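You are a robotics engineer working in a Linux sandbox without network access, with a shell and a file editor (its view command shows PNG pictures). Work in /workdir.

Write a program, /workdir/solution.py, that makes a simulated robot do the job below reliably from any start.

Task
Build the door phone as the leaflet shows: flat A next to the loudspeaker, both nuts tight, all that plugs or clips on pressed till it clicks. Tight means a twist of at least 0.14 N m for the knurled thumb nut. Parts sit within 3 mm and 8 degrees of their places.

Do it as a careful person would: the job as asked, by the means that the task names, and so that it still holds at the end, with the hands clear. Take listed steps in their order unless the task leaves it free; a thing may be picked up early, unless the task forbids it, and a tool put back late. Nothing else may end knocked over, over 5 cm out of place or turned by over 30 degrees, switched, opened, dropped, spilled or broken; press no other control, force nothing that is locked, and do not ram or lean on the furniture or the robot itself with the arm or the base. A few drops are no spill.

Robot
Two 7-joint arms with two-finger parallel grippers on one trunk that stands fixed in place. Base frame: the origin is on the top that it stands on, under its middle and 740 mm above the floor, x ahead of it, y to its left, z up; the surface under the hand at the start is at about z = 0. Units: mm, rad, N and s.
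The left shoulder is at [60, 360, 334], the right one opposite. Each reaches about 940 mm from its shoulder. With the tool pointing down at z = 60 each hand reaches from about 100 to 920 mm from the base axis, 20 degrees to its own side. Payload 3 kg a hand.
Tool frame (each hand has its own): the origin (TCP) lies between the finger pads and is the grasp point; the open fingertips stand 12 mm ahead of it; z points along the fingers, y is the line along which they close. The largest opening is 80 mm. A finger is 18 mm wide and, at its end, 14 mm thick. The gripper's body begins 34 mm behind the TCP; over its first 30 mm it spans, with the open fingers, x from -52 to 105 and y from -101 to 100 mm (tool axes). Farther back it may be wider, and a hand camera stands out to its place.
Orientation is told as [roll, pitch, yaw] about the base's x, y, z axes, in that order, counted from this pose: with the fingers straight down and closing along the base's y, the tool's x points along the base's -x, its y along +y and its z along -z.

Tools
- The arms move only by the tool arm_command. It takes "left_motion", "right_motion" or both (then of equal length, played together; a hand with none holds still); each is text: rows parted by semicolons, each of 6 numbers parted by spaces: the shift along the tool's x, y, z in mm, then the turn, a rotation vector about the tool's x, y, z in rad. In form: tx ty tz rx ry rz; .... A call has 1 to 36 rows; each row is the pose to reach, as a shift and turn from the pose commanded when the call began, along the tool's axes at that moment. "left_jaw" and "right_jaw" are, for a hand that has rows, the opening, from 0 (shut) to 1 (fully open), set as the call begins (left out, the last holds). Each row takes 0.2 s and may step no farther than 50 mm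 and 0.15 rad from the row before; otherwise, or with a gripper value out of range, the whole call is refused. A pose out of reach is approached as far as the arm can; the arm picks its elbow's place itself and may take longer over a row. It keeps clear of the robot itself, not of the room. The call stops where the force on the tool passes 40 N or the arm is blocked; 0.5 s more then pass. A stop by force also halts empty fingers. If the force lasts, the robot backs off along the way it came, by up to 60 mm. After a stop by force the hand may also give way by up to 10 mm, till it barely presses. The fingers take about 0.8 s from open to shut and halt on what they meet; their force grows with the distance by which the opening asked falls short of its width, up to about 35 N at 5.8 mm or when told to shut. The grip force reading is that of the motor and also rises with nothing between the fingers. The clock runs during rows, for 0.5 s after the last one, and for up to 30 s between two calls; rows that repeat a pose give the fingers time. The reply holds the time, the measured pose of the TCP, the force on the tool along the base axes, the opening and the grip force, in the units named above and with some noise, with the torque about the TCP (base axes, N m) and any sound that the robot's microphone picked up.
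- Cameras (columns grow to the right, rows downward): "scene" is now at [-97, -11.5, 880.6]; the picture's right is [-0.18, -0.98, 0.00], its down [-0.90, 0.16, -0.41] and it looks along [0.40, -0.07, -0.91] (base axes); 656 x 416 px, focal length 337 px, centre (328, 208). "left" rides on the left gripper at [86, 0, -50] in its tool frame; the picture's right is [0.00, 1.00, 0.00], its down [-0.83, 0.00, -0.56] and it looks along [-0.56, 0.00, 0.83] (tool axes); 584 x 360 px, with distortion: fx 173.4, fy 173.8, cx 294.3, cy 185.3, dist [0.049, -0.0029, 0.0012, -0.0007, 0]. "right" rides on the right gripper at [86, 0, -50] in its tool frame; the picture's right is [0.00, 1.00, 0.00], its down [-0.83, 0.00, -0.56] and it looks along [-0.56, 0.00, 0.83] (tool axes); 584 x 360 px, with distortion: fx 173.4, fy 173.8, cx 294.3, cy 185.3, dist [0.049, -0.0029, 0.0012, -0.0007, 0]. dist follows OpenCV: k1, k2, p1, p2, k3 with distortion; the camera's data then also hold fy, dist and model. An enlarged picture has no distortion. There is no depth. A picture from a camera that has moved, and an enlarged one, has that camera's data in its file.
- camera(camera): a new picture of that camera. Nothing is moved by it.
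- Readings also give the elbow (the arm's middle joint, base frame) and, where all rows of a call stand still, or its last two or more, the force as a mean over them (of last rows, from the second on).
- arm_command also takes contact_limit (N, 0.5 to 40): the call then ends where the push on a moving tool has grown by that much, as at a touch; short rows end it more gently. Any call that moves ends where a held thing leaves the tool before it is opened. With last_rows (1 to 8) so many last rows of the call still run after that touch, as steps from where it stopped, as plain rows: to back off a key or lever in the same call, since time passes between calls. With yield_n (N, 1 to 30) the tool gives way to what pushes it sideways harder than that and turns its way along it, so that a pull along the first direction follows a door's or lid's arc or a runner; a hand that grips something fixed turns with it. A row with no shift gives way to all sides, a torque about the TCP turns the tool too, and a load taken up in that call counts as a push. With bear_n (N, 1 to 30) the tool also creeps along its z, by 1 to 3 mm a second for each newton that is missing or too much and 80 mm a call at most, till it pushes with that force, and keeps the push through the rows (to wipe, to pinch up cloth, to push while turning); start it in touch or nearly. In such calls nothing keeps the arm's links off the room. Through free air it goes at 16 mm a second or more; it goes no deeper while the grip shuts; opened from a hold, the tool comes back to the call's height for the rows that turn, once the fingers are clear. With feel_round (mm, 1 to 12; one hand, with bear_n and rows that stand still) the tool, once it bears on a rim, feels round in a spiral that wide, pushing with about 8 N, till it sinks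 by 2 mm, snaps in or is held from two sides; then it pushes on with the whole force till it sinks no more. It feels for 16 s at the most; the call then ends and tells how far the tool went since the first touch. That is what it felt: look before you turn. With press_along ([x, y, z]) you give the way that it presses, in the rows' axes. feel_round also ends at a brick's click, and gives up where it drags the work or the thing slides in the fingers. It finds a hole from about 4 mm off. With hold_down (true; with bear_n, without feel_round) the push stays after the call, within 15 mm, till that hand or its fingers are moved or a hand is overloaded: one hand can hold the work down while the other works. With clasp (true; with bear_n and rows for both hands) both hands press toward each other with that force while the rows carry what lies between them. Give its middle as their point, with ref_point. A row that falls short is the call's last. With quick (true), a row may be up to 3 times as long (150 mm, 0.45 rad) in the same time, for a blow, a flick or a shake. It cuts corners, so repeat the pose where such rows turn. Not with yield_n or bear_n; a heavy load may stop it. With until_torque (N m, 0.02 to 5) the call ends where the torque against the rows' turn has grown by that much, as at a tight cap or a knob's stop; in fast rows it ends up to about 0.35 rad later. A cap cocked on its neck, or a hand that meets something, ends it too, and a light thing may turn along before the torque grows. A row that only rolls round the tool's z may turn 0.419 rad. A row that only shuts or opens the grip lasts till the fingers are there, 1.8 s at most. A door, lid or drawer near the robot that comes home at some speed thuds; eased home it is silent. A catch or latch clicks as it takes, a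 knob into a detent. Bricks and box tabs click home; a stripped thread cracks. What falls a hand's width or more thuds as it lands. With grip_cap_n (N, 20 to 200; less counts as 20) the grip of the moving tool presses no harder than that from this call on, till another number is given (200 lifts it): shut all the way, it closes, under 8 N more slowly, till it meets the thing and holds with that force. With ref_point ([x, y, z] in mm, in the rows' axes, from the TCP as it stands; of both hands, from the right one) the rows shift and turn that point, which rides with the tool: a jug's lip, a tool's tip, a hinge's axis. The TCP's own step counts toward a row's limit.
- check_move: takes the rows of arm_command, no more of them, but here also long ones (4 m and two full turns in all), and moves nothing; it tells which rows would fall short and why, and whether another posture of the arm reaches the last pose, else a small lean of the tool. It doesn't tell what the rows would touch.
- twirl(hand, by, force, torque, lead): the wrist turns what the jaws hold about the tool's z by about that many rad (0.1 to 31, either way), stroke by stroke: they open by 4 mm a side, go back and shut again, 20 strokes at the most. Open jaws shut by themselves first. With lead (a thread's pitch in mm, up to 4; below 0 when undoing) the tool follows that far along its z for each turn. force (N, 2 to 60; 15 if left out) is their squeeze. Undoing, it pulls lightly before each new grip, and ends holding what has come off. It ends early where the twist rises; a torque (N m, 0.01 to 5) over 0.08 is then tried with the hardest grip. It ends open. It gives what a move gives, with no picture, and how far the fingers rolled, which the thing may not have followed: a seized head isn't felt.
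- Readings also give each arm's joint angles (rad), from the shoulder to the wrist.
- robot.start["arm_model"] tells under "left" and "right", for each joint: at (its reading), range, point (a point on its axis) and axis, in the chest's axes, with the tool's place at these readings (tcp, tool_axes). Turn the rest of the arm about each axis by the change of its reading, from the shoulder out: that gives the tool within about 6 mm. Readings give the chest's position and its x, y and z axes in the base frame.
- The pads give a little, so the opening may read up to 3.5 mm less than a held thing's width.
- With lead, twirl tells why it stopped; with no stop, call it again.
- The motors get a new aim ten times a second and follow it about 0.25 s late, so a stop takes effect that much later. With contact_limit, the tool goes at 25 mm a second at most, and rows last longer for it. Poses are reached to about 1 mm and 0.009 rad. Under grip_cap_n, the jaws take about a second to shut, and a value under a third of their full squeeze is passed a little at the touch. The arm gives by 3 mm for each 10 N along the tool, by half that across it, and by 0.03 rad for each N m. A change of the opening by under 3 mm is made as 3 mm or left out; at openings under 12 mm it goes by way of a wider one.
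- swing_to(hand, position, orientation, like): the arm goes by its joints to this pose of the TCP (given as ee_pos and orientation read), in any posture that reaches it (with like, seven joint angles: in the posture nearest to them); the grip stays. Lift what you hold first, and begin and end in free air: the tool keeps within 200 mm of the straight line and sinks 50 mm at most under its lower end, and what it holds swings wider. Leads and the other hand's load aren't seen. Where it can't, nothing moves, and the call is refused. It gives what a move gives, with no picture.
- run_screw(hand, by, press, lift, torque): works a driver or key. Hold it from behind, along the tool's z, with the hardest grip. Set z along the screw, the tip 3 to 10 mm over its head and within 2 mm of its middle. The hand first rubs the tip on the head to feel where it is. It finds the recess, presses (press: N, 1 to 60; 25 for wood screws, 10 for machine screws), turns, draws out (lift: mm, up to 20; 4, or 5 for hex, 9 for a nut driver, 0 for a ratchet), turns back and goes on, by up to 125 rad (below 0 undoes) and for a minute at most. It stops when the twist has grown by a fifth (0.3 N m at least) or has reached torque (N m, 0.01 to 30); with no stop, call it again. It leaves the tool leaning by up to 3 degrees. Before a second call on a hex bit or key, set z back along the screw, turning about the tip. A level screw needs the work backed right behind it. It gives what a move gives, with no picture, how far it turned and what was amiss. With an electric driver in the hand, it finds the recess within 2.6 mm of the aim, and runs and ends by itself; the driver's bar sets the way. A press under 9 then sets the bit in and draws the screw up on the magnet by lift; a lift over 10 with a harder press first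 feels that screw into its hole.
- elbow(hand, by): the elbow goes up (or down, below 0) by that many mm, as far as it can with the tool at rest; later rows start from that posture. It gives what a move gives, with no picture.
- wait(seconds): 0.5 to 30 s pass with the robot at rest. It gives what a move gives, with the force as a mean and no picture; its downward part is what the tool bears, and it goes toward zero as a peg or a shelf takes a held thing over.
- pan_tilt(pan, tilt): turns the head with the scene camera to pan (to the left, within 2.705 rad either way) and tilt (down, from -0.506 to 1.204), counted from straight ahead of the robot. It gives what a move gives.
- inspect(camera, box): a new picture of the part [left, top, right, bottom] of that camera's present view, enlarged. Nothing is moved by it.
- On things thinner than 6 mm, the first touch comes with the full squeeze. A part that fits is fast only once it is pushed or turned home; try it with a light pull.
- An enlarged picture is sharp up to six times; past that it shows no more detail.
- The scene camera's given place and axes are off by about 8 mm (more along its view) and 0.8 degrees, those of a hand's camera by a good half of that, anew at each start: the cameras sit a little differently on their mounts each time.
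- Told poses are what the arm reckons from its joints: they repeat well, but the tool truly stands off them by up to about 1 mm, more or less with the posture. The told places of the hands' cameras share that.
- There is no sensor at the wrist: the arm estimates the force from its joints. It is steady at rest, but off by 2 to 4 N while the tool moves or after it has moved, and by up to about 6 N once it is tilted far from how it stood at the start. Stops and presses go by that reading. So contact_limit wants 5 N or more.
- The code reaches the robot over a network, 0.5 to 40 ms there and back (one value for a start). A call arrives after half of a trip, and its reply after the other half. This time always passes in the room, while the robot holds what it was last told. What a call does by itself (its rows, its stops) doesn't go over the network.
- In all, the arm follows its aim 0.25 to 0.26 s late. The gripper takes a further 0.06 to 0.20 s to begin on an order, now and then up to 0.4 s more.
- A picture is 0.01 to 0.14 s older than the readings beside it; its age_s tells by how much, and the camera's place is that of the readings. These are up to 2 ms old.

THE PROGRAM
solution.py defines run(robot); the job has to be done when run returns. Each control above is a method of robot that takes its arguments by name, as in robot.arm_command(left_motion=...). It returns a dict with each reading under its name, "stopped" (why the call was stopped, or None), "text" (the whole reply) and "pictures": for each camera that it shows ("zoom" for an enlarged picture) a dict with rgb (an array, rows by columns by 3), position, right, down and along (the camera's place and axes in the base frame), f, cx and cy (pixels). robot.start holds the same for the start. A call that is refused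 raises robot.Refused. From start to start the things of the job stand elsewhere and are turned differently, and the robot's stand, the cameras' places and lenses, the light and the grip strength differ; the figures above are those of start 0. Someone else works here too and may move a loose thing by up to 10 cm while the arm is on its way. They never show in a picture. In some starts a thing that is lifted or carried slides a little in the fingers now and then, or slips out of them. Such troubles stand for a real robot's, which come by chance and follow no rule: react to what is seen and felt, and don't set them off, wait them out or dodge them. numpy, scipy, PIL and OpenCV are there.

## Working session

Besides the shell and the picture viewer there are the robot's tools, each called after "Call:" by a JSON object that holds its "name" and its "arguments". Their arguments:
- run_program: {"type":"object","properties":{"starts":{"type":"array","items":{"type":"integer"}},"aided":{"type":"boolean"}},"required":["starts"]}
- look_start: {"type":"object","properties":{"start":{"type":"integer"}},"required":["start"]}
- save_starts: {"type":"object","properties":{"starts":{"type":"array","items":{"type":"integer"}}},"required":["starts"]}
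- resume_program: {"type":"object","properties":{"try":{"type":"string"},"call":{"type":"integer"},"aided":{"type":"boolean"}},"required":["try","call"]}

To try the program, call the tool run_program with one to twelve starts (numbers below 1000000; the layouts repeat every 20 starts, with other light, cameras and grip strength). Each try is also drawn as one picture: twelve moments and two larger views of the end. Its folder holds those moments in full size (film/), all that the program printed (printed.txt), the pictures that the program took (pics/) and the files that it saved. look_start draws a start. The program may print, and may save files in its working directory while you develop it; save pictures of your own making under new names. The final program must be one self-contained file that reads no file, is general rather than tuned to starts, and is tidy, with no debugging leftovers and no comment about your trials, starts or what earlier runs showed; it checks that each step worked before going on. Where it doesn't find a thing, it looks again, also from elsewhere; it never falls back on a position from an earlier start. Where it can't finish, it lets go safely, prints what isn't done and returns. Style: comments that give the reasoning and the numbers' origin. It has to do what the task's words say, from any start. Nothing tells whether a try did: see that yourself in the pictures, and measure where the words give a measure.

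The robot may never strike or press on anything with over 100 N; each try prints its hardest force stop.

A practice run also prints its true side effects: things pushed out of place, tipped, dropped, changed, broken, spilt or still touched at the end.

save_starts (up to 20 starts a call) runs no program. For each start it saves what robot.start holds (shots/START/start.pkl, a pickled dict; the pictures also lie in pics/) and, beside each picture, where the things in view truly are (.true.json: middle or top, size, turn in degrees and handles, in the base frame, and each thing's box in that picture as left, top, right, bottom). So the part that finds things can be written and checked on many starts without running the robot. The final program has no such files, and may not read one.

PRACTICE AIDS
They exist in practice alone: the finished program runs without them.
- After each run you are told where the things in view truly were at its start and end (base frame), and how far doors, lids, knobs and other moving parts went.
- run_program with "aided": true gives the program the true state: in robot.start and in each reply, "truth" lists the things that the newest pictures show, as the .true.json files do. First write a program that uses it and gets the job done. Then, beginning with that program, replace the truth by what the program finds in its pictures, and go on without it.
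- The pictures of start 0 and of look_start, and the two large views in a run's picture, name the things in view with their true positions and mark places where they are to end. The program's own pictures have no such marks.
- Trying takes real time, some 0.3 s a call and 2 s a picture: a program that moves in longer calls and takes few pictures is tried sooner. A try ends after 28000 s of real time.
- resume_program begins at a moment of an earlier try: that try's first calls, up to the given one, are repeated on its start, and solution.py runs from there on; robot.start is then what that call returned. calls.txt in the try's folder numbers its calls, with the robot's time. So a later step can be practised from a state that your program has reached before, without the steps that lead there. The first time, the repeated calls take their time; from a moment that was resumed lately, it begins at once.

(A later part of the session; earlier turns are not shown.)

```bash
cd /workdir; cat src/f_rig.py src/i_plan.py
```

```text
# ---------------------------------------------------------------------------
# Moving the robot and taking its pictures
# ---------------------------------------------------------------------------

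SWING_HEIGHT = 150.0  # a swing may sink by 50 mm, and the tallest part is 61 mm high
HOVER, STANDOFF = 95.0, 45.0  # from where a hand takes its first and its last look before it grips
STIFFNESS = 3.3  # N for each mm that the arm gives along the tool
FAST, SLOW = 45.0, 3.0  # mm a row; a touch at the slow pace stays far under 100 N
TOUCH = 7.0  # N; the force reading wanders by up to 4 N while the arm moves
PARKED = {hand: pose([360, 400 * side, 600], DOWN) for hand, side in HANDS.items()}


class Trouble(Exception):
    """A step didn't go as planned."""


class Cramped(Trouble):
    """The fingers have no room beside a part."""


def told_frame(picture):
    axes = np.c_[picture["right"], picture["down"], picture["along"]]
    return pose(picture["position"], Rotation.from_matrix(axes).as_matrix())


def backed_off(tool, distance):
    return shifted(tool, -distance * tool[:3, 2])


def raised(tool, height):
    """The tool drawn back along its fingers to at least that height."""
    return backed_off(tool, max(height - tool[2, 3], 0) / max(-tool[2, 2], 0.6))


class Rig:
    """The robot, with what it last read and what its hands hold."""

    def __init__(self, robot, scene):
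        self.robot, self.scene, self.reading = robot, scene, robot.start
        self.held = None
        self.clicks = 0
        self.lenses = {name: robot.start["pictures"][name] for name in ("scene", *HANDS)}
        self.told_mounts = {hand: inverse(self.tool(hand)) @ told_frame(self.lenses[hand]) for hand in HANDS}
        self.corrections = {hand: np.eye(4) for hand in HANDS}  # of the cameras' mounts, in the tool's frame

    def call(self, name, **arguments):
        reply = getattr(self.robot, name)(**arguments)
        if "left_ee_pos" in reply:
            self.reading = reply
        self.clicks += any(line.startswith("heard") and "snap" in line for line in reply["text"].splitlines())
        return reply

    def tool(self, hand):
        axes = Rotation.from_euler("xyz", self.reading[hand + "_orientation"]).as_matrix() @ DOWN
        return pose(self.reading[hand + "_ee_pos"], axes)

    def joints(self, hand):
        return np.array(self.reading[hand + "_joint angles"])

    def opening(self, hand):
        return self.reading[hand + "_gripper_width"]

    def force(self, hand):
        return np.array(self.reading[hand + "_wrist_force"])

    def check_hold(self):
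        part = self.held
        if part and self.opening(part.hand) < part.width - min(3, part.width / 2):
            self.held, part.frame = None, self.tool(part.hand) @ inverse(part.hold)
            self.scene.lose(part)
            raise Trouble(f"the {part.kind.name} slipped out of the fingers")

    def rows(self, hand, steps, opening=None, **options):
        if opening is not None:
            options[hand + "_jaw"] = float(np.clip(opening / FULL_OPENING, 0, 1))
        options[hand + "_motion"] = ";".join(" ".join(f"{x:.4f}" for x in step) for step in steps)
        reply = self.call("arm_command", **options)
        self.check_hold()
        return reply

    def grip(self, hand, opening):
        """Set the jaws and wait for them."""
        self.rows(hand, np.zeros((3, 6)), opening)

    def slide(self, hand, target, pace=FAST, **options):
        """Go straight toward a pose; tells whether a force stopped the hand on its way."""
        for _ in range(4):
            way = step_between(self.tool(hand), target)
            count = int(max(np.linalg.norm(way[:3]) / pace, np.linalg.norm(way[3:]) / 0.14)) + 1
            reply = self.rows(hand, [way * (k + 1) / count for k in range(min(count, 36))], **options)
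            if reply["stopped"] or count <= 36:
                break
        return bool(reply["stopped"])

    def move(self, hand, target, pace=FAST, **options):
        """Go straight to a pose through free air."""
        for allowed in (0.8, 4):
            if self.slide(hand, target, pace, **options):
                break
            if not differs(self.tool(hand), target, allowed, allowed / 80):
                return
        raise Trouble(f"the {hand} hand didn't get to {target[:3, 3].round()}")

    def feel(self, hand, target, limit=TOUCH):
        """Go slowly toward a pose; tells whether the hand touched something."""
        return self.slide(hand, target, SLOW, contact_limit=limit)

    def creep(self, hand, shift):
        step = np.r_[shift @ self.tool(hand)[:3, :3], 0, 0, 0]
        return self.rows(hand, [step / 2, step, step, step])

    def press(self, hand, free, force, home):
        """Push down in steps till that force is reached or something clicks; free is the force read before the touch."""
        clicks = self.clicks
        for _ in range(8):
            missing = force - (self.force(hand) - free)[2]
            # Once the hand is well below where it should end, the part is sliding between the pads.
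            if missing < 2 or self.clicks > clicks or self.tool(hand)[2, 3] < home[2, 3] - 2:
                return
            if self.creep(hand, -EZ * min(missing / (STIFFNESS + 0.5), 2.5))["stopped"]:
                return

    def ease_off(self, hand, free, direction, clearance=0.0):
        """Take back a push: after a touch the arm's aim lies deeper than the hand, by as much as the arm gives."""
        push = -(self.force(hand) - free) @ direction
        if push > 3 or clearance:
            self.creep(hand, -direction * (max(push, 0) / STIFFNESS + clearance))

    def posture(self, hand, tool, room, near=None, other=None):
        """(cost, joints) for a pose, with the other arm parked unless its joints are given."""
        other_arm = parked_balls(OTHER[hand]) if other is None else obstacle(OTHER[hand], other)
        return best_posture(hand, tool, room, other_arm, near)

    def load_balls(self, hand):
        """The fingers and what they hold, in the tool's frame."""
        balls = beads([0, -55, 0], [0, 55, 0], 5, 14)
        if self.held and self.held.hand == hand:
            balls = np.vstack([balls, as_balls(place(inverse(self.held.hold), self.held.kind.shape.points[::20]))])
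        return balls

    def swing(self, hand, joints):
        """Go to a posture by the joints; tells whether the controller agreed to it."""
        tool = arm_balls(hand, joints)[3][0]
        angles = Rotation.from_matrix(tool[:3, :3] @ DOWN).as_euler("xyz")
        try:
            reply = self.call("swing_to", hand=hand, position=tool[:3, 3].tolist(), orientation=angles.tolist(),
                              like=joints.tolist())
        except self.robot.Refused:
            return False
        self.check_hold()
        if reply["stopped"]:
            raise Trouble(f"the {hand} arm was stopped in a swing")
        return True

    def go_by_joints(self, hand, joints):
        """Swings keep a wider margin from the robot than rows do, so rows take over where a swing is refused."""
        start = self.joints(hand)
        for hop in np.linspace(start, joints, int(np.abs(joints - start).max() / 0.6) + 2)[1:]:
            if self.swing(hand, joints):
                return
            if not self.swing(hand, hop):
                self.move(hand, arm_balls(hand, hop)[3][0])

    def travel(self, hand, target, other=None):
        """Up, over by a swing of the joints, and down to a pose in free air."""
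        if other is None:
            self.park(OTHER[hand])
        self.swing_over(hand, target, other)

    def swing_over(self, hand, target, other):
        # Parts that weren't seen yet may stand anywhere on the table.
        room, above = Blocks(self.scene.blocks() + [block((4000, 4000), 0, 40)]), raised(target, SWING_HEIGHT)
        if self.tool(hand)[2, 3] < SWING_HEIGHT - 5:
            self.slide(hand, raised(self.tool(hand), SWING_HEIGHT))
        load, other_arm = self.load_balls(hand), obstacle(OTHER[hand], self.joints(OTHER[hand]))
        ends = [self.posture(hand, above, room, near, other)[1] for near in (None, self.joints(hand))]

        def is_clear(start, end):
            balls, tools, own = body_gaps(hand, np.linspace(start, end, 14))
            balls = np.concatenate([balls, placed_balls(tools, load)], 1)
            gaps = np.min([room.gap(balls), own + 25, ball_gap(balls, other_arm) + 10], 0)
            return gaps.min() > min(30, gaps[0] - 3, gaps[-1] - 3)

        routes = (route_between(hand, self.joints(hand), end, is_clear, depth)
                  for depth in range(3) for end in ends if end is not None)
        route = next(filter(None, routes), None)
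        if route is None:
            raise Trouble(f"the {hand} arm finds no way to {target[:3, 3].round()}")
        for joints in route:
            self.go_by_joints(hand, joints)
        if differs(self.tool(hand), target, 8, 0.04):
            self.move(hand, target)

    def park(self, hand):
        if np.linalg.norm(self.tool(hand)[:3, 3] - PARKED[hand][:3, 3]) > 10:
            self.swing_over(hand, PARKED[hand], self.joints(OTHER[hand]))

    def camera_mount(self, hand):
        return self.corrections[hand] @ self.told_mounts[hand]

    def view(self, camera, point, half):
        """An enlarged picture that reaches so many mm above and below that point."""
        lens = self.lenses[camera]
        whole = View(lens, self.tool(camera) @ self.camera_mount(camera) if camera in HANDS else told_frame(lens))
        # Enlarging past six times shows no more.
        zoom = np.clip(whole.size[1] / (2 * half * whole.scale(point)), 1, 6)
        size = whole.size / zoom
        corner = np.clip(whole.project(point) - size / 2, 0, whole.size - size)
        box = np.round(np.r_[corner, corner + size]).astype(int).tolist()
        picture = self.call("inspect", camera=camera, box=box)["pictures"]["zoom"]
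        if camera not in HANDS:
            return View(picture, told_frame(picture))
        tool = self.tool(camera)
        view = View(picture, tool @ self.corrections[camera] @ inverse(tool) @ told_frame(picture))
        view.screens = [(finger_shape(self.opening(hand)), self.tool(hand)) for hand in HANDS
                        if np.linalg.norm(self.tool(hand)[:3, 3] - tool[:3, 3]) < 150]
        return view


@functools.lru_cache(maxsize=None)
def parked_balls(hand):
    joints = best_posture(hand, PARKED[hand], Blocks([TABLE]), TRUNK[:1])[1]
    return obstacle(hand, joints)


# ---------------------------------------------------------------------------
# Planning: how to take a part so that it can go where it belongs
# ---------------------------------------------------------------------------

SPINS = np.array([pose(axes=axes) for axes in about(2, np.arange(24) * np.pi / 12)])
STEEPEST = np.radians(50)  # lean of the hand; beyond it the gripper's body comes down on the table
LEAST_GAP = 1.2  # mm; the arm and the pictures are good to about 1 mm together
LET_GO = 4.0  # mm by which the jaws open to let go; smaller changes aren't made exactly
NO_WAY = np.inf, None


@functools.lru_cache(maxsize=None)
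def holds(kind):
    """The ways to hold a part, as arrays: the tool in the part's frame, the width, and how poor the hold is.

    A round part's holds may be spun about its axis; they are listed once.
    """
    tools, widths, costs = [], [], []
    sides, depths = np.array(list(itertools.product((0, -3, 3, -6, 6, -8, 8, -10, 10, -11.5, 11.5),
                                                    (6, 7, 8, 8.5, 9.5, 11, 12.5, 14.5, 17, 24)))).T
    for number, ((frame, size, is_round), axis) in enumerate(kind.grips):
        half, by_wall = np.divide(size, 2), is_round and axis == 1
        # A round wall needs 2.5 mm of pad on either side of the line that it touches.
        half[0] = 2.5 if by_wall else half[0]
        face = np.array(list(itertools.product(*([0] if k == axis else np.arange(0.25 - extent, extent, 0.5)
                                                 for k, extent in enumerate(half)))))
        if is_round and not by_wall:
            face = face[np.hypot(face[:, 0], face[:, 1]) < half[0]]
        for closing in np.eye(3)[axis] * ([[1]] if by_wall and not kind.symmetry else [[1], [-1]]):
            for angle in np.arange(1 if is_round and not by_wall else 24) * np.pi / 12:
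                axes = frame_along(turn(closing * angle) @ np.eye(3)[axis - 1], closing)
                x, _, z = (face @ axes).T
                tips = z.min() + depths
                touched = (np.abs(x - sides[:, None]) < 9) & (z < tips[:, None]) & (z > tips[:, None] - 18)
                area = touched.sum(1) / 4
                if by_wall:
                    lines = touched.reshape(len(tips), 10, -1).sum(2) / 2
                    area = np.where(lines.min(1) >= 3, 7 * lines.mean(1), 0)
                for k in np.flatnonzero(area >= 40):
                    tools.append(frame @ pose(axes @ [sides[k], 0, tips[k] - FINGERTIP], axes))
                    widths.append(size[axis])
                    costs.append(3 * shortfall(area[k], 100 if by_wall else 160) + 0.04 * abs(sides[k]) + 0.15 * number)
    tools, widths, costs = np.array(tools), np.array(widths, float), np.array(costs)
    # The fingers may touch nothing of the part but the faces that they take.
    own, deeper = Blocks(kind.blocks), tools @ pose(EZ)
    free = ((own.gap(placed_balls(deeper, finger_balls(widths + 1)), 2) > 0.4)
            & (own.gap(placed_balls(deeper, GRIPPER_BODY), 2) > 1))
    return tools[free], widths[free], costs[free]


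def lean(tools):
    return np.arccos(np.clip(-tools[..., 2, 2], -1, 1))


def spins(kind):
    return SPINS if kind.symmetry == 0 else SPINS[:1]


def spun_toward(kind, frame, direction):
    """A round part's frame, spun so that its x comes nearest to that direction."""
    x, y, _ = direction @ frame[:3, :3]
    return frame @ pose(axes=about(2, np.arctan2(y, x))) if kind.symmetry == 0 else frame


def cheapest(costs, finish, patience=400, floor=0.1):
    """The best (total, result) of finish(k) -> (more cost, result), tried in the order of the costs.

    floor is about the least that finish adds.
    """
    best = NO_WAY
    for k in np.argsort(costs)[:patience]:
        if costs[k] >= best[0] - floor:
            break
        more, result = finish(k)
        best = min(best, (costs[k] + more, result), key=lambda option: option[0])
    return best


def remembered(method):
    """Keeps a planner's answers, for poses that agree to a few millimetres and degrees."""
    @functools.wraps(method)
    def lookup(self, *arguments):
        key = (method, *(tuple(np.round(a[:3] * [9, 9, 9, 0.07] + 0.13).ravel()) if isinstance(a, np.ndarray) else a
                         for a in arguments))
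        if key not in self.answers:
            self.answers[key] = method(self, *arguments)
        return self.answers[key]
    return lookup


@dataclass
class Pick:
    """A way to take a part. tool and hold are the hand's pose in the part's frame, before and after the jaws shut.

    spin is the turn of a round part's frame about its axis that they go with.
    """

    hand: str
    spin: np.ndarray
    tool: np.ndarray
    hold: np.ndarray
    width: float
    opening: float


class Planner:
    """Weighs the ways to get one part to one seat. A cost of 1 is a noticeable drawback."""

    def __init__(self, rig, part, seat):
        self.rig, self.scene, self.part, self.kind, self.seat = rig, rig.scene, part, part.kind, seat
        self.room = Blocks(self.scene.blocks(without=part))
        self.answers = {}

    @remembered
    def reach(self, hand, tool):
        """The cost of swinging to above a pose and coming down to it."""
        above, joints = self.rig.posture(hand, raised(tool, SWING_HEIGHT), self.room)
        if above == np.inf:
            return above
        below, lower = self.rig.posture(hand, tool, self.room, joints)
        return 0.3 * above + 0.7 * below if below < np.inf and abs(lower[6] - joints[6]) < 1.2 else np.inf

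    def crowding(self, tools, openings, least=LEAST_GAP):
        """The cost of how near the gripper comes to things, for many poses at once."""
        gaps = self.room.gap(placed_balls(tools, GRIPPER_BODY), 10) - 2
        for opening in openings:
            near = gaps >= least
            if near.any():
                fingers = finger_balls(np.broadcast_to(opening, len(tools))[near])
                gaps[near] = np.minimum(gaps[near], self.room.gap(placed_balls(tools[near], fingers), 5))
        return np.where(gaps >= least, 1.5 * shortfall(gaps, 4.5), np.inf)

    def placing(self, hand, hold, width, frames, costs=0.0):
        """(cost, frame) of the best of these frames to put the part in."""
        tools = frames @ hold
        costs = costs + np.where(lean(tools) < STEEPEST, 3 * lean(tools) ** 2, np.inf)
        upright = np.isfinite(costs)
        if upright.any():
            # The margin is there for the error of a grip; a hold that has been measured needs less.
            least = LEAST_GAP / 3 if hold is self.part.hold else LEAST_GAP
            costs[upright] += self.crowding(tools[upright], (width, width + LET_GO), least)
        return cheapest(costs, lambda k: (self.reach(hand, tools[k]), frames[k]), 60)

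    def seating(self, hand, hold, width, frame=None):
        # A nut is turned about the tool's own axis.
        if self.kind is NUT and (lean(hold) > 0.06 or np.hypot(*hold[:2, 3]) > 1.5):
            return NO_WAY
        frames = self.scene.seat_frame(self.seat) @ spins(self.kind) if frame is None else frame[None]
        return self.placing(hand, hold, width, frames)

    def free_places(self):
        """Frames in which the part lies flat on the board, and costs for little room and odd attitudes."""
        frames, costs = [], []
        loose = Blocks([b for b in self.scene.blocks(without=self.part)[1:] if b[1][:2] != BOARD_SIZE])
        for (number, up), yaw in itertools.product(rests_of(self.kind), np.arange(8) * np.pi / 4):
            flat = grounded(self.kind, turn(EZ * yaw) @ shortest_turn(up, EZ))
            # Best is the turn that it has in the phone; a part that lies is best taken with its top away from the robot.
            askew = angle_between(flat[:3, 1 if up[2] else 2], EY)
            for x, y in itertools.product(np.arange(-300, 301, 30), (-62, 30, 70, 100, 130)):
                frames.append(self.scene.chassis @ shifted(flat, [x, y, 0]))
                costs.append(3 * (number > 0) + 0.6 * askew + abs(x) / 400)
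        frames, corners = np.array(frames), as_balls(self.kind.shape.points[::len(self.kind.shape.points) // 40])
        outlines = placed_balls(frames, corners)
        gaps = loose.gap(outlines)
        gaps[~self.scene.level(outlines[..., :3]).all(1) | (gaps < 6)] = -np.inf
        # Where it lies now it has just proved awkward.
        stays = np.linalg.norm(frames[:, :2, 3] - self.part.frame[:2, 3], axis=1) < 40
        costs = costs + 3 * shortfall(gaps, 45) + stays
        return frames[np.isfinite(costs)], costs[np.isfinite(costs)]

    def setting_down(self, hand, hold, width):
        frames, costs = self.free_places
        frames = frames @ inverse(spun_toward(self.kind, np.eye(4), -hold[:3, 2]))
        best = np.argsort(costs + 3 * lean(frames @ hold) ** 2 + 99 * (lean(frames @ hold) > STEEPEST))[:150]
        return self.placing(hand, hold, width, frames[best], costs[best])

    @functools.lru_cache(maxsize=2)
    def seatable(self, hand):
        """Straight holds that this hand can seat the part with: tools, widths and costs."""
        tools, widths, costs = holds(self.kind)
        straight = np.flatnonzero((lean(tools) < 0.1) & (np.abs(tools[:, :2, 3]).max(1) < 7))
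        costs = np.array([costs[k] + self.seating(hand, tools[k], widths[k])[0] for k in straight])
        good, turns = straight[np.isfinite(costs)], spins(self.kind)[::3]
        return ((turns[:, None] @ tools[good]).reshape(-1, 4, 4), np.tile(widths[good], len(turns)),
                np.tile(costs[np.isfinite(costs)], len(turns)))

    @remembered
    def meeting(self, giver, offset):
        """(cost, the giver's pose) for a hand-over; offset is the taker's pose in the giver's frame."""
        # Both hands come from above and from their own sides, as far as the angle between them lets them.
        apart = unit(EZ - offset[:3, 2])
        below = unit(EZ + offset[:3, 2] + 0.01 * unit(np.cross(apart, EX + 0.3 * EY)))
        own, across = frame_along(below, apart), frame_along(-EZ, -HANDS[giver] * EY)
        options = [(0.8 * np.abs(turns).sum() + z / 200, pose(place(self.scene.chassis, [x, 30, z]),
                    turn(EZ * turns[0]) @ turn(EY * turns[1]) @ turn(EX * turns[2]) @ across @ own.T))
                   for turns in itertools.product((0, -0.5, 0.5), (0, -0.5, 0.5, -1.2, 1.2), (0, -0.3, 0.3))
                   for x in (-90, 0, 90) for z in (150, 240)]
        return cheapest(np.array([cost for cost, _ in options]),
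                        lambda k: (self.pair_cost(giver, options[k][1], options[k][1] @ offset), options[k][1]), 90, 1.0)

    def pair_cost(self, giver, giving, taking):
        tools = np.array([giving, backed_off(giving, HOVER), taking, backed_off(taking, HOVER)])
        if self.room.gap(placed_balls(tools, GRIPPER_BODY)).min() < 30:
            return np.inf
        first, joints = self.rig.posture(giver, giving, self.room)
        if first == np.inf:
            return first
        # The grippers are checked against each other more finely; here only the arm behind the giver counts.
        arm = obstacle(giver, joints)[:-len(GRIPPER_BODY) - 2]
        return first + max(best_posture(OTHER[giver], tool, self.room, arm)[0] for tool in tools[2:])

    def takers(self, giver, hold, width):
        """The other hand's holds that leave the giver room: costs, picks, and the taker's poses in the giver's frame."""
        taker, least = OTHER[giver], 1.0 if hold is self.part.hold else 2.0
        tools, widths, costs = self.seatable(taker)
        offsets, gaps = inverse(hold) @ tools, np.full(len(tools), np.inf)
        fingers = Blocks(finger_blocks(width) + finger_blocks(width + 2 * LET_GO))
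        # Fingers against fingers, the taker's body against the giver's fingers, and all of it against the giver's body.
        for gap in (lambda k: fingers.gap(placed_balls(offsets[k], finger_balls(widths[k])), 6),
                    lambda k: fingers.gap(placed_balls(offsets[k], finger_balls(widths[k] + 10)), 6),
                    lambda k: fingers.gap(placed_balls(offsets[k], GRIPPER_BODY)) - 8,
                    lambda k: ball_gap(placed_balls(offsets[k], finger_balls(widths[k] + 10)[:, ::8]), GRIPPER_BODY) - 8,
                    lambda k: ball_gap(placed_balls(offsets[k], GRIPPER_BODY), GRIPPER_BODY) - 8):
            left = np.flatnonzero(gaps >= least)
            if len(left):
                gaps[left] = np.minimum(gaps[left], gap(left))
        picks = [Pick(taker, np.eye(4), tool, tool, width, width + 10) for tool, width in zip(tools, widths)]
        return costs + np.where(gaps >= least, 2 * shortfall(gaps, 5), np.inf), picks, offsets

    def handing(self, giver, hold, width):
        """(cost, the giver's pose) for passing the part to the other hand."""
        costs, _, offsets = self.takers(giver, hold, width)
        return cheapest(costs, lambda k: self.meeting(giver, offsets[k]), 10, 2.2)

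    def taking(self, giver, hold, width, giving):
        """(cost, the other hand's pick) with the giver at that pose."""
        costs, picks, offsets = self.takers(giver, hold, width)
        return cheapest(costs, lambda k: (self.pair_cost(giver, giving, giving @ offsets[k]), picks[k]), 40)

    def picks(self):
        """Every way to take the part where it lies, the arms aside: costs and (hold's number, spin, tool, opening)."""
        kind, frame = self.kind, self.part.frame
        tools, widths, costs = holds(kind)
        # Spun so that a round part that lies has holds that close level.
        up = EZ if abs(frame[2, 2]) < 0.99 else self.scene.chassis[:3, 0]
        turns = inverse(frame) @ spun_toward(kind, frame, up) @ spins(kind)
        spin, index = np.nonzero(lean(frame @ turns[:, None] @ tools) < STEEPEST)
        frames, widths = frame @ turns[spin], widths[index]
        costs = costs[index] + 2 * lean(frames @ tools[index]) ** 2
        all_costs, options = [], []
        # The jaws square a part that they meet 5 degrees askew, which may gain room beside the leaflet.
        for roll, spare, drawback in ((0, 12, 0), (0, 7, 0.3), (0, 4.5, 0.9), (-0.09, 9, 1), (0.09, 9, 1)):
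            rolled, openings = tools[index] @ pose(axes=turn(EX * roll)), np.minimum(widths + spare, FULL_OPENING)
            for batch in np.array_split(np.arange(len(index)), len(index) // 400 + 1):
                if len(batch):
                    crowding = self.crowding(frames[batch] @ rolled[batch], (openings[batch], widths[batch]))
                    for k, cost in zip(batch[np.isfinite(crowding)], crowding[np.isfinite(crowding)]):
                        all_costs.append(costs[k] + cost + drawback)
                        options.append((index[k], turns[spin[k]], rolled[k], openings[k]))
        return np.array(all_costs), options

    @remembered
    def onward(self, way, hand, index):
        """The cost of going on in that way with one of the listed holds."""
        tools, widths, _ = holds(self.kind)
        return way(hand, tools[index], widths[index])[0]

    def pick(self, only_to_move=False):
        """The best pick: one that can be seated at once, else one to hand over, else one to put it elsewhere."""
        self.room = Blocks(self.scene.blocks(without=self.part))
        costs, options = self.picks()
        if not options:
            return None
        listed, widths, _ = holds(self.kind)
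        tools = self.part.frame @ np.array([spin @ tool for _, spin, tool, _ in options])
        for failed in self.scene.failed:
            costs += 1.5 * (np.abs((tools - failed)[:, :3] * [30, 30, 30, 1]).max((1, 2)) < 6)
        # A hand that is there already saves a swing, the more so if it needn't turn.
        near = {hand: np.linalg.norm(self.rig.tool(hand)[:3, 3] - self.part.middle) < 220 for hand in HANDS}
        turns = {hand: np.linalg.norm(tools[:, :3, :3] - self.rig.tool(hand)[:3, :3], axis=(1, 2)) for hand in HANDS}
        costs = np.concatenate([costs + (0.15 * turns[hand] if near[hand] else 0.6) for hand in HANDS])
        best = NO_WAY
        ways = (self.seating, 0, 0.2), (self.handing, 1, 3.5), (self.setting_down, 8, 0.6)
        for way, extra, floor in ways[2 * only_to_move:]:
            def finish(k):
                hand, (index, spin, tool, opening) = list(HANDS)[k // len(options)], options[k % len(options)]
                # Holds from above are seated, holds from the side or from below handed over.
                if way == (self.seating if lean(listed[index]) > STEEPEST else self.handing):
                    return NO_WAY
                cost = self.reach(hand, tools[k % len(options)])
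                cost += self.onward(way, hand, index) if cost < np.inf else 0
                return cost, Pick(hand, spin, tool, listed[index], widths[index], opening)
            if best[0] > extra + floor:
                best = min(best, cheapest(costs + extra, finish, len(costs), floor), key=lambda option: option[0])
        return best[1]
```

```bash
cd /workdir; cat src/g_setup.py src/h_find.py; cat dev/log.py dev/mk.sh dev/p.sh
```

```text
# ---------------------------------------------------------------------------
# Finding the chassis and calibrating the hands' cameras on it
# ---------------------------------------------------------------------------


def yawed(frame, angle):
    return pose(frame[:3, 3], turn(EZ * angle) @ frame[:3, :3])


def levelled(chassis):
    return pose([*chassis[:2, 3], BOARD_TOP], frame_along(EZ, chassis[:3, 1] * [1, 1, 0]))


def track(shape, frame, view, reach, height=0.5):
    """Find a level thing again within so many mm to the side and in height."""
    cell = max(0.65, reach / 45)
    lifts = np.arange(-(height // 2.5), height // 2.5 + 1) * 2.5
    turns = np.arange(-(reach // (4 * cell)), reach // (4 * cell) + 1) * 0.011 * cell
    frames = [shifted(yawed(frame, angle), lift * EZ) for angle in turns for lift in lifts]
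    slack = leeway(frame, np.eye(3), [3, 3, height], [0.003 * height, 0.003 * height, 0.02])
    fits = [fit_edges(shape, start, [view], slack, (2.5, 1.2, 0.7))
            for _, start in best_placings(shape, view, frames, grid_shifts(reach, 1.25 * cell), 3, cell)]
    return max(fits, key=lambda fit: fit.found)


def spot(shape, view, guess, reach):
    """The best (score, frame) for a big level thing within reach (x, y) of a guess and turned by up to 17 degrees."""
    found = []
    for x, y in itertools.product(*(np.arange(-extent, extent + 1, 70) for extent in reach)):
        frames = [shifted(yawed(guess, angle), [x, y, 0]) for angle in np.arange(-0.3, 0.31, 0.03)]
        found += best_placings(shape, view, frames, grid_shifts(36, 2), 1, cell=1.0)
    return max(found, key=lambda item: item[0])


def find_bench(rig):
    """The chassis and the leaflet behind it as the scene camera sees them, good to about 15 mm."""
    scene, ahead = rig.scene, pose([340, 0, BOARD_TOP], turn(-EZ * np.pi / 2))
    for pan in (None, 0.0, 0.4, -0.4):
        if pan is not None:
            rig.call("pan_tilt", pan=pan, tilt=1.1)
            rig.lenses["scene"] = rig.call("camera", camera="scene")["pictures"]["scene"]
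        score, chassis = spot(FIXTURE, rig.view("scene", ahead[:3, 3] + 40 * EX, 300), ahead, (140, 210))
        if score > 0.4:
            scene.chassis, behind = chassis, chassis @ pose([0, BOARD_MIDDLE[1] + BOARD_SIZE[1] / 2, -BOARD_TOP])
            view = rig.view("scene", place(behind, [0, 50, 90]), 230)
            score, scene.leaflet = spot(LEAFLET, view, behind, (0, 140))
            if score > 0.3:
                return
    raise Trouble("the chassis or the leaflet isn't in sight")


def aimed(rig, hand, point, distance, axes, angle):
    """The tool's pose that puts the point so far from its camera, at that angle to the fingers."""
    sight = np.array([-np.sin(angle), 0, np.cos(angle)])
    return pose(point - axes @ (rig.camera_mount(hand)[:3, 3] + distance * sight), axes)


def solve_mounts(rig, sightings):
    """Camera mounts and the chassis' place that best explain all sightings."""
    first = levelled(rig.scene.chassis)

    def unpacked(x):
        mounts = {hand: nudged(rig.told_mounts[hand], step) @ inverse(rig.told_mounts[hand])
                  for hand, step in zip(HANDS, (x[:6], x[6:12]))}
        return mounts, nudged(first, x[12:])

    # A mount is off by about 4 mm and 0.5 degrees; the chassis lies level on the board.
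    spread = np.r_[np.tile([4, 4, 4, 0.008, 0.008, 0.008], 2), 30, 30, 0.3, 0.001, 0.001, 0.1]

    def misfit(x):
        corrections, chassis = unpacked(x)
        return np.concatenate([x / spread] + [weight @ step_between(seen, inverse(tool @ corrections[hand]) @ chassis)
                                              for hand, tool, seen, weight in sightings])

    solution = least_squares(misfit, np.zeros(18), x_scale=spread, loss="soft_l1", f_scale=2)
    rig.corrections, rig.scene.chassis = unpacked(solution.x)


def calibrate(rig, hand, sightings):
    """Look at both ends of the chassis, from far and near and from three sides."""
    scene, good = rig.scene, 0
    room = Blocks(scene.blocks())
    # (distance, angle of sight, turn of the hand, end of the chassis)
    looks = ((300, 0.45, 0, 0), (190, 0.6, 1, 1), (190, 0.6, 0, -1), (280, 0.45, -1, 1), (190, 0.6, -1, -1))
    for distance, angle, side, end in looks:
        options = []
        for along, lean, extra in itertools.product((70, 30, -20), (0, 0.25), (0, 0.35, -0.35)):
            point = place(scene.chassis, [along * end, 0, 16])
            yaw = side * HANDS[hand] * np.pi / 2 + extra
            tool = aimed(rig, hand, point, distance, turn(EZ * yaw) @ turn(EY * lean) @ DOWN, angle)
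            cost = rig.posture(hand, tool, room)[0] + (70 - along) / 50 + lean + abs(extra)
            options.append((cost, point, tool))
        cost, point, tool = min(options, key=lambda option: option[0])
        if cost == np.inf:
            continue
        try:
            rig.travel(hand, tool)
        except Trouble:
            continue
        view = rig.view(hand, point, 0.3 * distance)
        fit = track(assembly(scene.seated), scene.chassis, view, *((24, 5) if good else (60, 8)))
        if fit.found > 0.55:
            # The arm itself stands off its told pose by about 0.4 mm and 0.002 rad.
            doubt = np.linalg.inv(fit.information + 1e-3 * np.eye(6)) + np.diag([0.4] * 3 + [0.002] * 3) ** 2
            tool = rig.tool(hand)
            sightings.append((hand, tool, inverse(tool @ rig.corrections[hand]) @ fit.frame,
                              np.linalg.cholesky(np.linalg.inv(doubt)).T))
            solve_mounts(rig, sightings)
            good += 1
    if good < 3:
        raise Trouble(f"the {hand} camera couldn't be calibrated on the chassis")


def survey_view(rig, hand, offset=(0, 0)):
    """One picture from above of this hand's half of the board, the table round it and the whole chassis."""
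    middle = place(rig.scene.chassis, [-190 * HANDS[hand], 40, -BOARD_TOP]) + [*offset, 0]
    axes = turn(EY * 0.35) @ DOWN
    rig.travel(hand, pose(middle + [0, 45 * HANDS[hand], 400] - axes @ rig.camera_mount(hand)[:3, 3], axes))
    tiles = [rig.view(hand, middle + [dx, dy, 0], 122) for dx in (-115, 105) for dy in (-235, 0, 235)]
    return mosaic(tiles, middle, (235, 390))


def measure_leaflet(rig, hand):
    """Parts may lie close to the leaflet, so its place is taken again, from where this hand made its survey."""
    view = rig.view(hand, place(rig.scene.leaflet, [0, 70, 130]), 260)
    fit = track(LEAFLET, rig.scene.leaflet, view, 30)
    if fit.found > 0.5:
        rig.scene.leaflet = fit.frame


# ---------------------------------------------------------------------------
# Finding the parts
# ---------------------------------------------------------------------------


def grounded(kind, axes):
    """The frame of a part with these axes that stands on z = 0 with its middle over the origin."""
    return pose(np.r_[-axes[:2] @ kind.shape.middle, -(kind.shape.corners @ axes[2]).min()], axes)


@functools.lru_cache(maxsize=None)
def attitudes(kind, leaning):
    """The ways in which a part can lie on a level top, or lean on something."""
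    ups = np.array(kind.rests)
    if leaning and kind.symmetry == 0:
        ups = about(1, np.linspace(0, np.pi, 13)) @ EZ
    elif leaning:
        ups = spread_directions(130)
        ups = ups[(ups[:, 1] >= 0) | (kind.symmetry == 1)]
        # The cover is too broad to end up on edge.
        ups = ups[(ups[:, 2] > 0.93) | (kind is not COVER)]
    # Steps in yaw move the part's rim by about 5 mm.
    turns = 24 if leaning and kind is not COVER else max(36, int(kind.shape.radius * 1.2))
    frames = []
    for up in ups:
        count = turns if abs(up[2]) < 0.99 else turns // kind.symmetry if kind.symmetry else 1
        frames += [grounded(kind, turn(EZ * 2 * np.pi * k / turns) @ shortest_turn(up, EZ)) for k in range(count)]
    return np.array(frames)


def turned_about(frame, point, vector):
    return pose(point + turn(vector) @ (frame[:3, 3] - point), turn(vector) @ frame[:3, :3])


def sharpened(shape, view, frame):
    """A coarse guess, improved by trying the attitudes and places round it."""
    for angle in (0.14, 0.07):
        vectors = np.array(list(itertools.product((0, -1, 1), repeat=3))) * min(angle, 3 / shape.radius)
        frames = [turned_about(frame, place(frame, shape.middle), vector) for vector in vectors]
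        frame = best_placings(shape, view, frames, grid_shifts(2.1, 0.7), 1)[0][1]
    return frame


def judged(kind, frame, views, slack):
    """The part fitted to the pictures from that first guess, scored by its edges and its paints."""
    fit = fit_edges(kind.shape, frame, views, slack, (2.0, 1.2, 0.7))
    # A side that shows few edges fits almost anything, so few edges count for less.
    doubt = 3 * kind.shape.radius
    edges = (fit.found * fit.length + 0.3 * doubt) / (fit.length + doubt)
    painted = stencil_scores(kind.shape, views[0], fit.frame[None], grid_shifts(1, 0.5), 0.65).max()
    return Part(kind, fit.frame, (edges + painted) / 2)


def lowered(kind, frame, view, level):
    """The frame slid along the line of sight, so that its picture stays the same, till it touches that level."""
    sight = place(frame, kind.shape.middle) - view.eye
    return shifted(frame, sight * (level - place(frame, kind.shape.corners)[:, 2].min()) / sight[2])


def rests_of(kind):
    """The part's ways of lying, each as (its rank, the direction that is up in it)."""
    rests = list(enumerate(kind.rests))
    return rests + [(number, -rest) for number, rest in rests if kind.symmetry == 2 and not rest[2]]


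def nearest_rest(kind, frame):
    rests = rests_of(kind)
    if kind.symmetry == 0:
        rests = [(number, rest if rest[2] else unit(frame[2, :3] * [1, 1, 0])) for number, rest in rests]
    return max(rests, key=lambda rest: rest[1] @ frame[2, :3])


def settled(scene, kind, frame, views):
    """The part fitted freely, or, if that does about as well, as lying flat on the board or the table."""
    free = judged(kind, frame, views, leeway(frame, np.eye(3), [4, 4, 3], [0.15] * 3))
    number, up = nearest_rest(kind, free.frame)
    tilt, options = angle_between(up, free.frame[2, :3]), [free]
    # A free fit always gains a little by chance, and most parts lie in their usual way.
    free.score -= 0.04 if tilt > 0.13 else 0.08
    if tilt < 0.35:
        flat = turned_about(free.frame, free.middle, turn_vector(shortest_turn(free.frame[:3, :3] @ up, EZ)))
        for level in (0, BOARD_TOP):
            start = lowered(kind, flat, views[0], level)
            # On the board its middle has to be over it; on the table no part of it may be in the board.
            if (scene.level(place(start, kind.shape.middle), 3) if level
                    else not scene.level(place(start, kind.shape.corners), -5).any()):
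                options.append(judged(kind, start, views, leeway(start, np.eye(3), [3, 3, 0.4], [0.001, 0.001, 0.1])))
    part = max(options, key=lambda option: option.score)
    part.score -= 0.04 * (number > 0)
    return part


def showing(views, point, margin):
    """The views that show the point with so many mm to spare, the nearest first."""
    return sorted((view for view in views if view.inside(view.project(point), margin * view.scale(point))),
                  key=lambda view: np.linalg.norm(view.eye - point))


def paint_area(view, paint, point, radius):
    """Square millimetres of that paint near the point that nothing known explains."""
    maps, shrink = view.cues(point, 0.65)
    scale = view.scale(point) * shrink
    (left, top), reach = (view.project(point) * shrink).astype(int) + MARGIN, int(radius * scale)
    patch = maps[EDGE_WAYS + PAINT_NUMBER[paint], max(top - reach, 0):top + reach, max(left - reach, 0):left + reach]
    return cv2.erode(np.uint8(patch > 0.6), np.ones((3, 3))).sum() / scale ** 2


def sightings_of(scene, kind, views, spots, pitch, leaning):
    """The likeliest places of that kind of part round these spots, each fitted."""
    radius, guesses = kind.shape.radius, []
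    step = 2.5 if leaning or radius > 40 else 1.5
    for spot in spots:
        middle = spot + 12 * EZ
        for view in showing(views, middle, -pitch / 2)[:1]:
            if paint_area(view, kind.paint, middle, pitch / 2 + (0 if leaning else 0.6 * radius)) > 8:
                frames = attitudes(kind, leaning) + pose(spot) - np.eye(4)
                shifts = grid_shifts(pitch / 2 + 1, step)
                guesses += [(*guess, view) for guess in best_placings(kind.shape, view, frames, shifts, 6, step / 2.3)]
    parts, tried = [], []
    for score, frame, view in sorted(guesses, key=lambda guess: -guess[0]):
        middle = place(frame, kind.shape.middle)
        rivals = [up for other, up in tried if np.linalg.norm(middle - other) < 12]
        # Each place gets a few fits, in attitudes that differ.
        if (score > 0.28 and len(rivals) < 4 and all(up @ frame[:3, 2] < 0.97 for up in rivals)
                and len(tried) < 4 * (len(kind.seats) + 1)):
            tried.append((middle, frame[:3, 2]))
            parts.append(settled(scene, kind, sharpened(kind.shape, view, frame) if leaning else frame, [view]))
    return parts


def overlap(one, other):
    """Do two parts claim the same space?"""
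    def inside(part, host):
        points = as_balls(place(part.frame, part.kind.shape.points[::5]))
        return (Blocks(placed_blocks(host.frame, host.kind.blocks)).gaps(points) < 1).mean()
    return max(inside(one, other), inside(other, one)) > 0.15


def search(scene, views, wanted, centre, reach, known=(), anywhere=False):
    """Look for parts of the wanted kinds, within reach (x, y) of a place, apart from the known ones."""
    pitch = 36
    spots = centre + grid_shifts(max(reach), pitch)
    spots = [np.r_[spot[:2], scene.level(spot)] for spot in spots if (np.abs(spot - centre)[:2] <= reach).all()]
    fixed = [(LEAFLET, scene.leaflet)] + [(kind.shape, scene.seat_frame(seat)) for kind, seat in scene.seated]
    found = []
    # The most telling parts come first, so that what they cover can't mislead the search for the rest.
    for kind in (*PLATES, FOB, SPEAKER, CAMERA, COVER, BEZEL, HOOD, NUT, PUSH):
        count, sightings = wanted.count(kind), []
        # A poor match of a part lying flat may be a good one of that part leaning.
        for leaning, least in ((False, 0.6), (True, 0.42)):
            if not count:
                break
            # Nests and sockets could pass for the dark parts; the vivid ones may stand in them.
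            fixture = [(FIXTURE, scene.chassis)] if kind.paint in ("dark", "steel") and not anywhere else []
            for view in views:
                view.explain(fixed + fixture + view.screens + [(p.kind.shape, p.frame) for p in [*known, *found]])
            sightings += sightings_of(scene, kind, views, spots, pitch, leaning)
            for part in sorted(sightings, key=lambda part: -part.score):
                if count and part.score > least and not any(overlap(part, other) for other in [*known, *found]):
                    found.append(part)
                    count -= 1
    for view in views:
        view.forget_cues()
    return found
# dev wrapper: logs, records views, saves states for resume
import pickle,time,traceback
np.set_printoptions(precision=2,suppress=True,linewidth=170)
class G: n=0; views=[]; states={}; truth=[]; t0=time.time(); depth=0; rig=None; picture=None
RESUME=globals().get('RESUME'); LIMIT=globals().get('LIMIT',99)
def say(*a): print('%4d %4.0f'%(G.n,G.rig.reading['time_s']),'  '*G.depth+' '.join(str(x) for x in a),flush=True)
_call=Rig.call
def _c(self,name,**a):
    G.n+=1
    try: r=_call(self,name,**a)
    except self.robot.Refused as t:
        if name=='swing_to': say('REFUSED swing',a['hand'][0],np.round(a['position']),np.round(a['like'],2),str(t)[22:50] if 'no way there' not in str(t) else '')
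        else: say('REFUSED',str(t)[:150])
        raise
    if name=='inspect': G.picture=r['pictures']['zoom']; G.truth=r.get('truth') or []
    extra=[l for l in r['text'].split('\n') if not l.startswith(('left_','right_','chest','head ','time','stops so')) and 'joints allow' not in l and name!='inspect']
    if extra:
        h=a.get('hand') or ('left' if 'left_motion' in a else 'right')
        say('>',name[:5],h[0],self.tool(h)[:3,3].round(1),'F',self.force(h),' / '.join(extra).replace('the force on the tool changed by as much as was asked; the commanded pose now lies on the row\'s line','TOUCH')[:260])
    return r
Rig.call=_c
_view=Rig.view
def _v(self,camera,point,half):
    v=_view(self,camera,point,half); P=dict(G.picture); P['rgb']=cv2.imencode('.jpg',P['rgb'],[1,97])[1]
    G.views.append(dict(n=G.n,camera=camera,point=point,half=half,picture=P,frame=v.frame,truth=G.truth,reading={k:x for k,x in self.reading.items() if k not in('pictures','text','truth')},state=state(self)))
    return v
Rig.view=_v
def pp(p): return None if p is None else dict(p.__dict__,kind=KINDS.index(p.kind))
def state(rig):
    s=rig.scene
    return dict(chassis=s.chassis,leaflet=s.leaflet,loose=[pp(p) for p in s.loose],seated=[(KINDS.index(k),x) for k,x in s.seated],held=pp(rig.held),corr=dict(rig.corrections),lost_at=s.lost_at,failed=list(s.failed))
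def restore(rig,d):
    s=rig.scene; P=lambda p:None if p is None else Part(**dict(p,kind=KINDS[p['kind']]))
    s.chassis,s.leaflet,s.loose,s.seated,rig.held,rig.corrections=d['chassis'],d['leaflet'],[P(p) for p in d['loose']],tuple((KINDS[k],x) for k,x in d['seated']),P(d['held']),d['corr']
    s.lost_at,s.failed=d['lost_at'],d['failed']
def terr(p):
    n={'name plate A':'red','name plate B':'yellow','name plate C':'teal'}.get(p.kind.name,p.kind.name); c=[t for t in G.truth if n in t['name']]
    if not c: return ''
    t=min(c,key=lambda t:np.linalg.norm(p.middle-t['centre'])); yaw=np.degrees(np.arctan2(p.frame[1,0],p.frame[0,0]))
    return 'err%s tilt %d/%d'%((p.middle-t['centre']).round(1),np.degrees(np.arccos(np.clip(p.frame[2,2],-1,1))),t['tilt'])+(' yaw %d/%d'%(yaw,t['yaw']) if p.kind.symmetry else '')
def wrap(name,after=None,before=None):
    f=globals()[name]
    def g(*a,**k):
        x=before(*a,**k) if before else None
        r=f(*a,**k)
        if after: after(r,x,*a,**k)
        return r
    globals()[name]=g
def mark(rig,*a,**k): G.states[G.n]=state(rig)
wrap('look_at',lambda r,x,rig,hand,part,afresh:say('look',hand[0],afresh,r,'%.2f'%part.score,part.middle.round(1),'moved %.1f'%np.linalg.norm(part.middle-x),terr(part)),lambda rig,hand,part,afresh:part.middle)
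wrap('measure_hold',lambda r,x,rig,view:say('hold %.2f'%rig.held.score,'change',step_between(inverse(x),inverse(rig.held.hold)),terr(rig.held)),lambda rig,view:rig.held.hold)
wrap('measure_chassis',lambda r,x,rig,view:say('chassis',rig.scene.chassis[:3,3],'change',step_between(x,rig.scene.chassis)[:3],'%.2f/%d'%(G.fit.found,G.fit.length)),lambda rig,view:rig.scene.chassis)
wrap('track',lambda r,x,*a,**k:setattr(G,'fit',r))
wrap('close_on',lambda r,x,rig,part,pick:say('gripped',pick.hand[0],'w%.1f/%d'%(rig.opening(pick.hand),pick.width),'open +%.1f'%(pick.opening-pick.width),'lean %d/%d'%(np.degrees(lean(rig.tool(pick.hand))),np.degrees(lean(pick.hold))),pick.hold[:3,3]))
wrap('insert',lambda r,x,rig,home:say('inserted',r,(rig.tool(rig.held.hand)-home)[:3,3],'miss',*G.miss[-4:]))
wrap('sits_right',lambda r,x,rig,hand,part,seat:say('SITS',r,'%.2f'%part.score,place(inverse(rig.scene.seat_frame(seat)),part.frame[:3,3]),terr(part)))
wrap('survey',lambda r,x,rig,*a:say('survey: missing',[k.name for k in missing_kinds(rig)],'low',[(p.kind.name,round(float(p.score),2)) for p in rig.scene.loose if p.score<.5]))
for _n in ('take','carry_on','hunt'): wrap(_n,None,mark)
for _n in ('take','set_down','hand_over','seat_part','hunt','press_home'): wrap(_n,None,lambda rig,*a,_n=_n,**k:say('==',_n,a[0].kind.name if a and hasattr(a[0],'kind') else '','(%ds)'%(time.time()-G.t0)))
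_feel=Rig.feel
def _f(self,hand,target,*a,**k):
    r=_feel(self,hand,target,*a,**k); G.miss.append((self.tool(hand)-target)[:2,3].round(1)); return r
Rig.feel=_f; G.miss=[]
_press=Rig.press
def _p(self,hand,free,force,home):
    _press(self,hand,free,force,home); say('pressed',force,'F',self.force(hand)-free,'left %.1f'%(self.tool(hand)[2,3]-home[2,3]))
Rig.press=_p
_build=build_in
def build_in(rig,kind,seat):
    if (kind,seat) in rig.scene.seated: return
    if len(rig.scene.seated)>=LIMIT: raise Trouble('limit')
    _build(rig,kind,seat)
_init=Rig.__init__; _ready=get_ready
def _i(self,robot,scene):
    G.rig=self
    if not RESUME: return _init(self,robot,scene)
    D=pickle.load(open('/workdir/runs/%s/log.pkl'%RESUME[0],'rb')); G.n=RESUME[1]
    self.robot,self.scene,self.reading,self.held,self.clicks=robot,scene,robot.start,None,0
    self.lenses,self.told_mounts=D['lenses'],D['told']; restore(self,D['states'][RESUME[1]])
Rig.__init__=_i
def get_ready(rig):
    if not RESUME: _ready(rig)
_run=run
def run(robot):
    try: _run(robot)
    finally:
        pickle.dump(dict(views=G.views,states=G.states,lenses=G.rig.lenses,told=G.rig.told_mounts),open('log.pkl','wb')); say('end (%ds)'%(time.time()-G.t0))
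# mk.sh [LIMIT] [RUN CALL]: build solution.py with the dev wrapper
cd /workdir; echo "LIMIT=${1:-99}" > /tmp/opt.py; [ -n "$2" ] && echo "RESUME=('$2',$3)" >> /tmp/opt.py
python3 dev/build.py /tmp/opt.py dev/log.py $EXTRA && python3 -m pyflakes solution.py 2>/dev/null | head; wc -l solution.py
# p.sh RUN [from] [to]: compact log
awk -v a=${2:-0} -v b=${3:-99999} '{ if ($1 ~ /^[0-9]+$/) n=$1; if (n>=a && n<=b) print }' /workdir/runs/$1/printed.txt | sed -E "s/array\(//g; s/ +/ /g; s/\[ /[/g; s/ \]/]/g; s/stopped in row [0-9]+ \((left|right) hand\): //; s/, as far along as the tool got//; s/swing_to was refused: //; s/; nothing moved//; s/-?0\. /0 /g; s/-?0\.\]/0]/g" | cut -c1-${W:-170}
```

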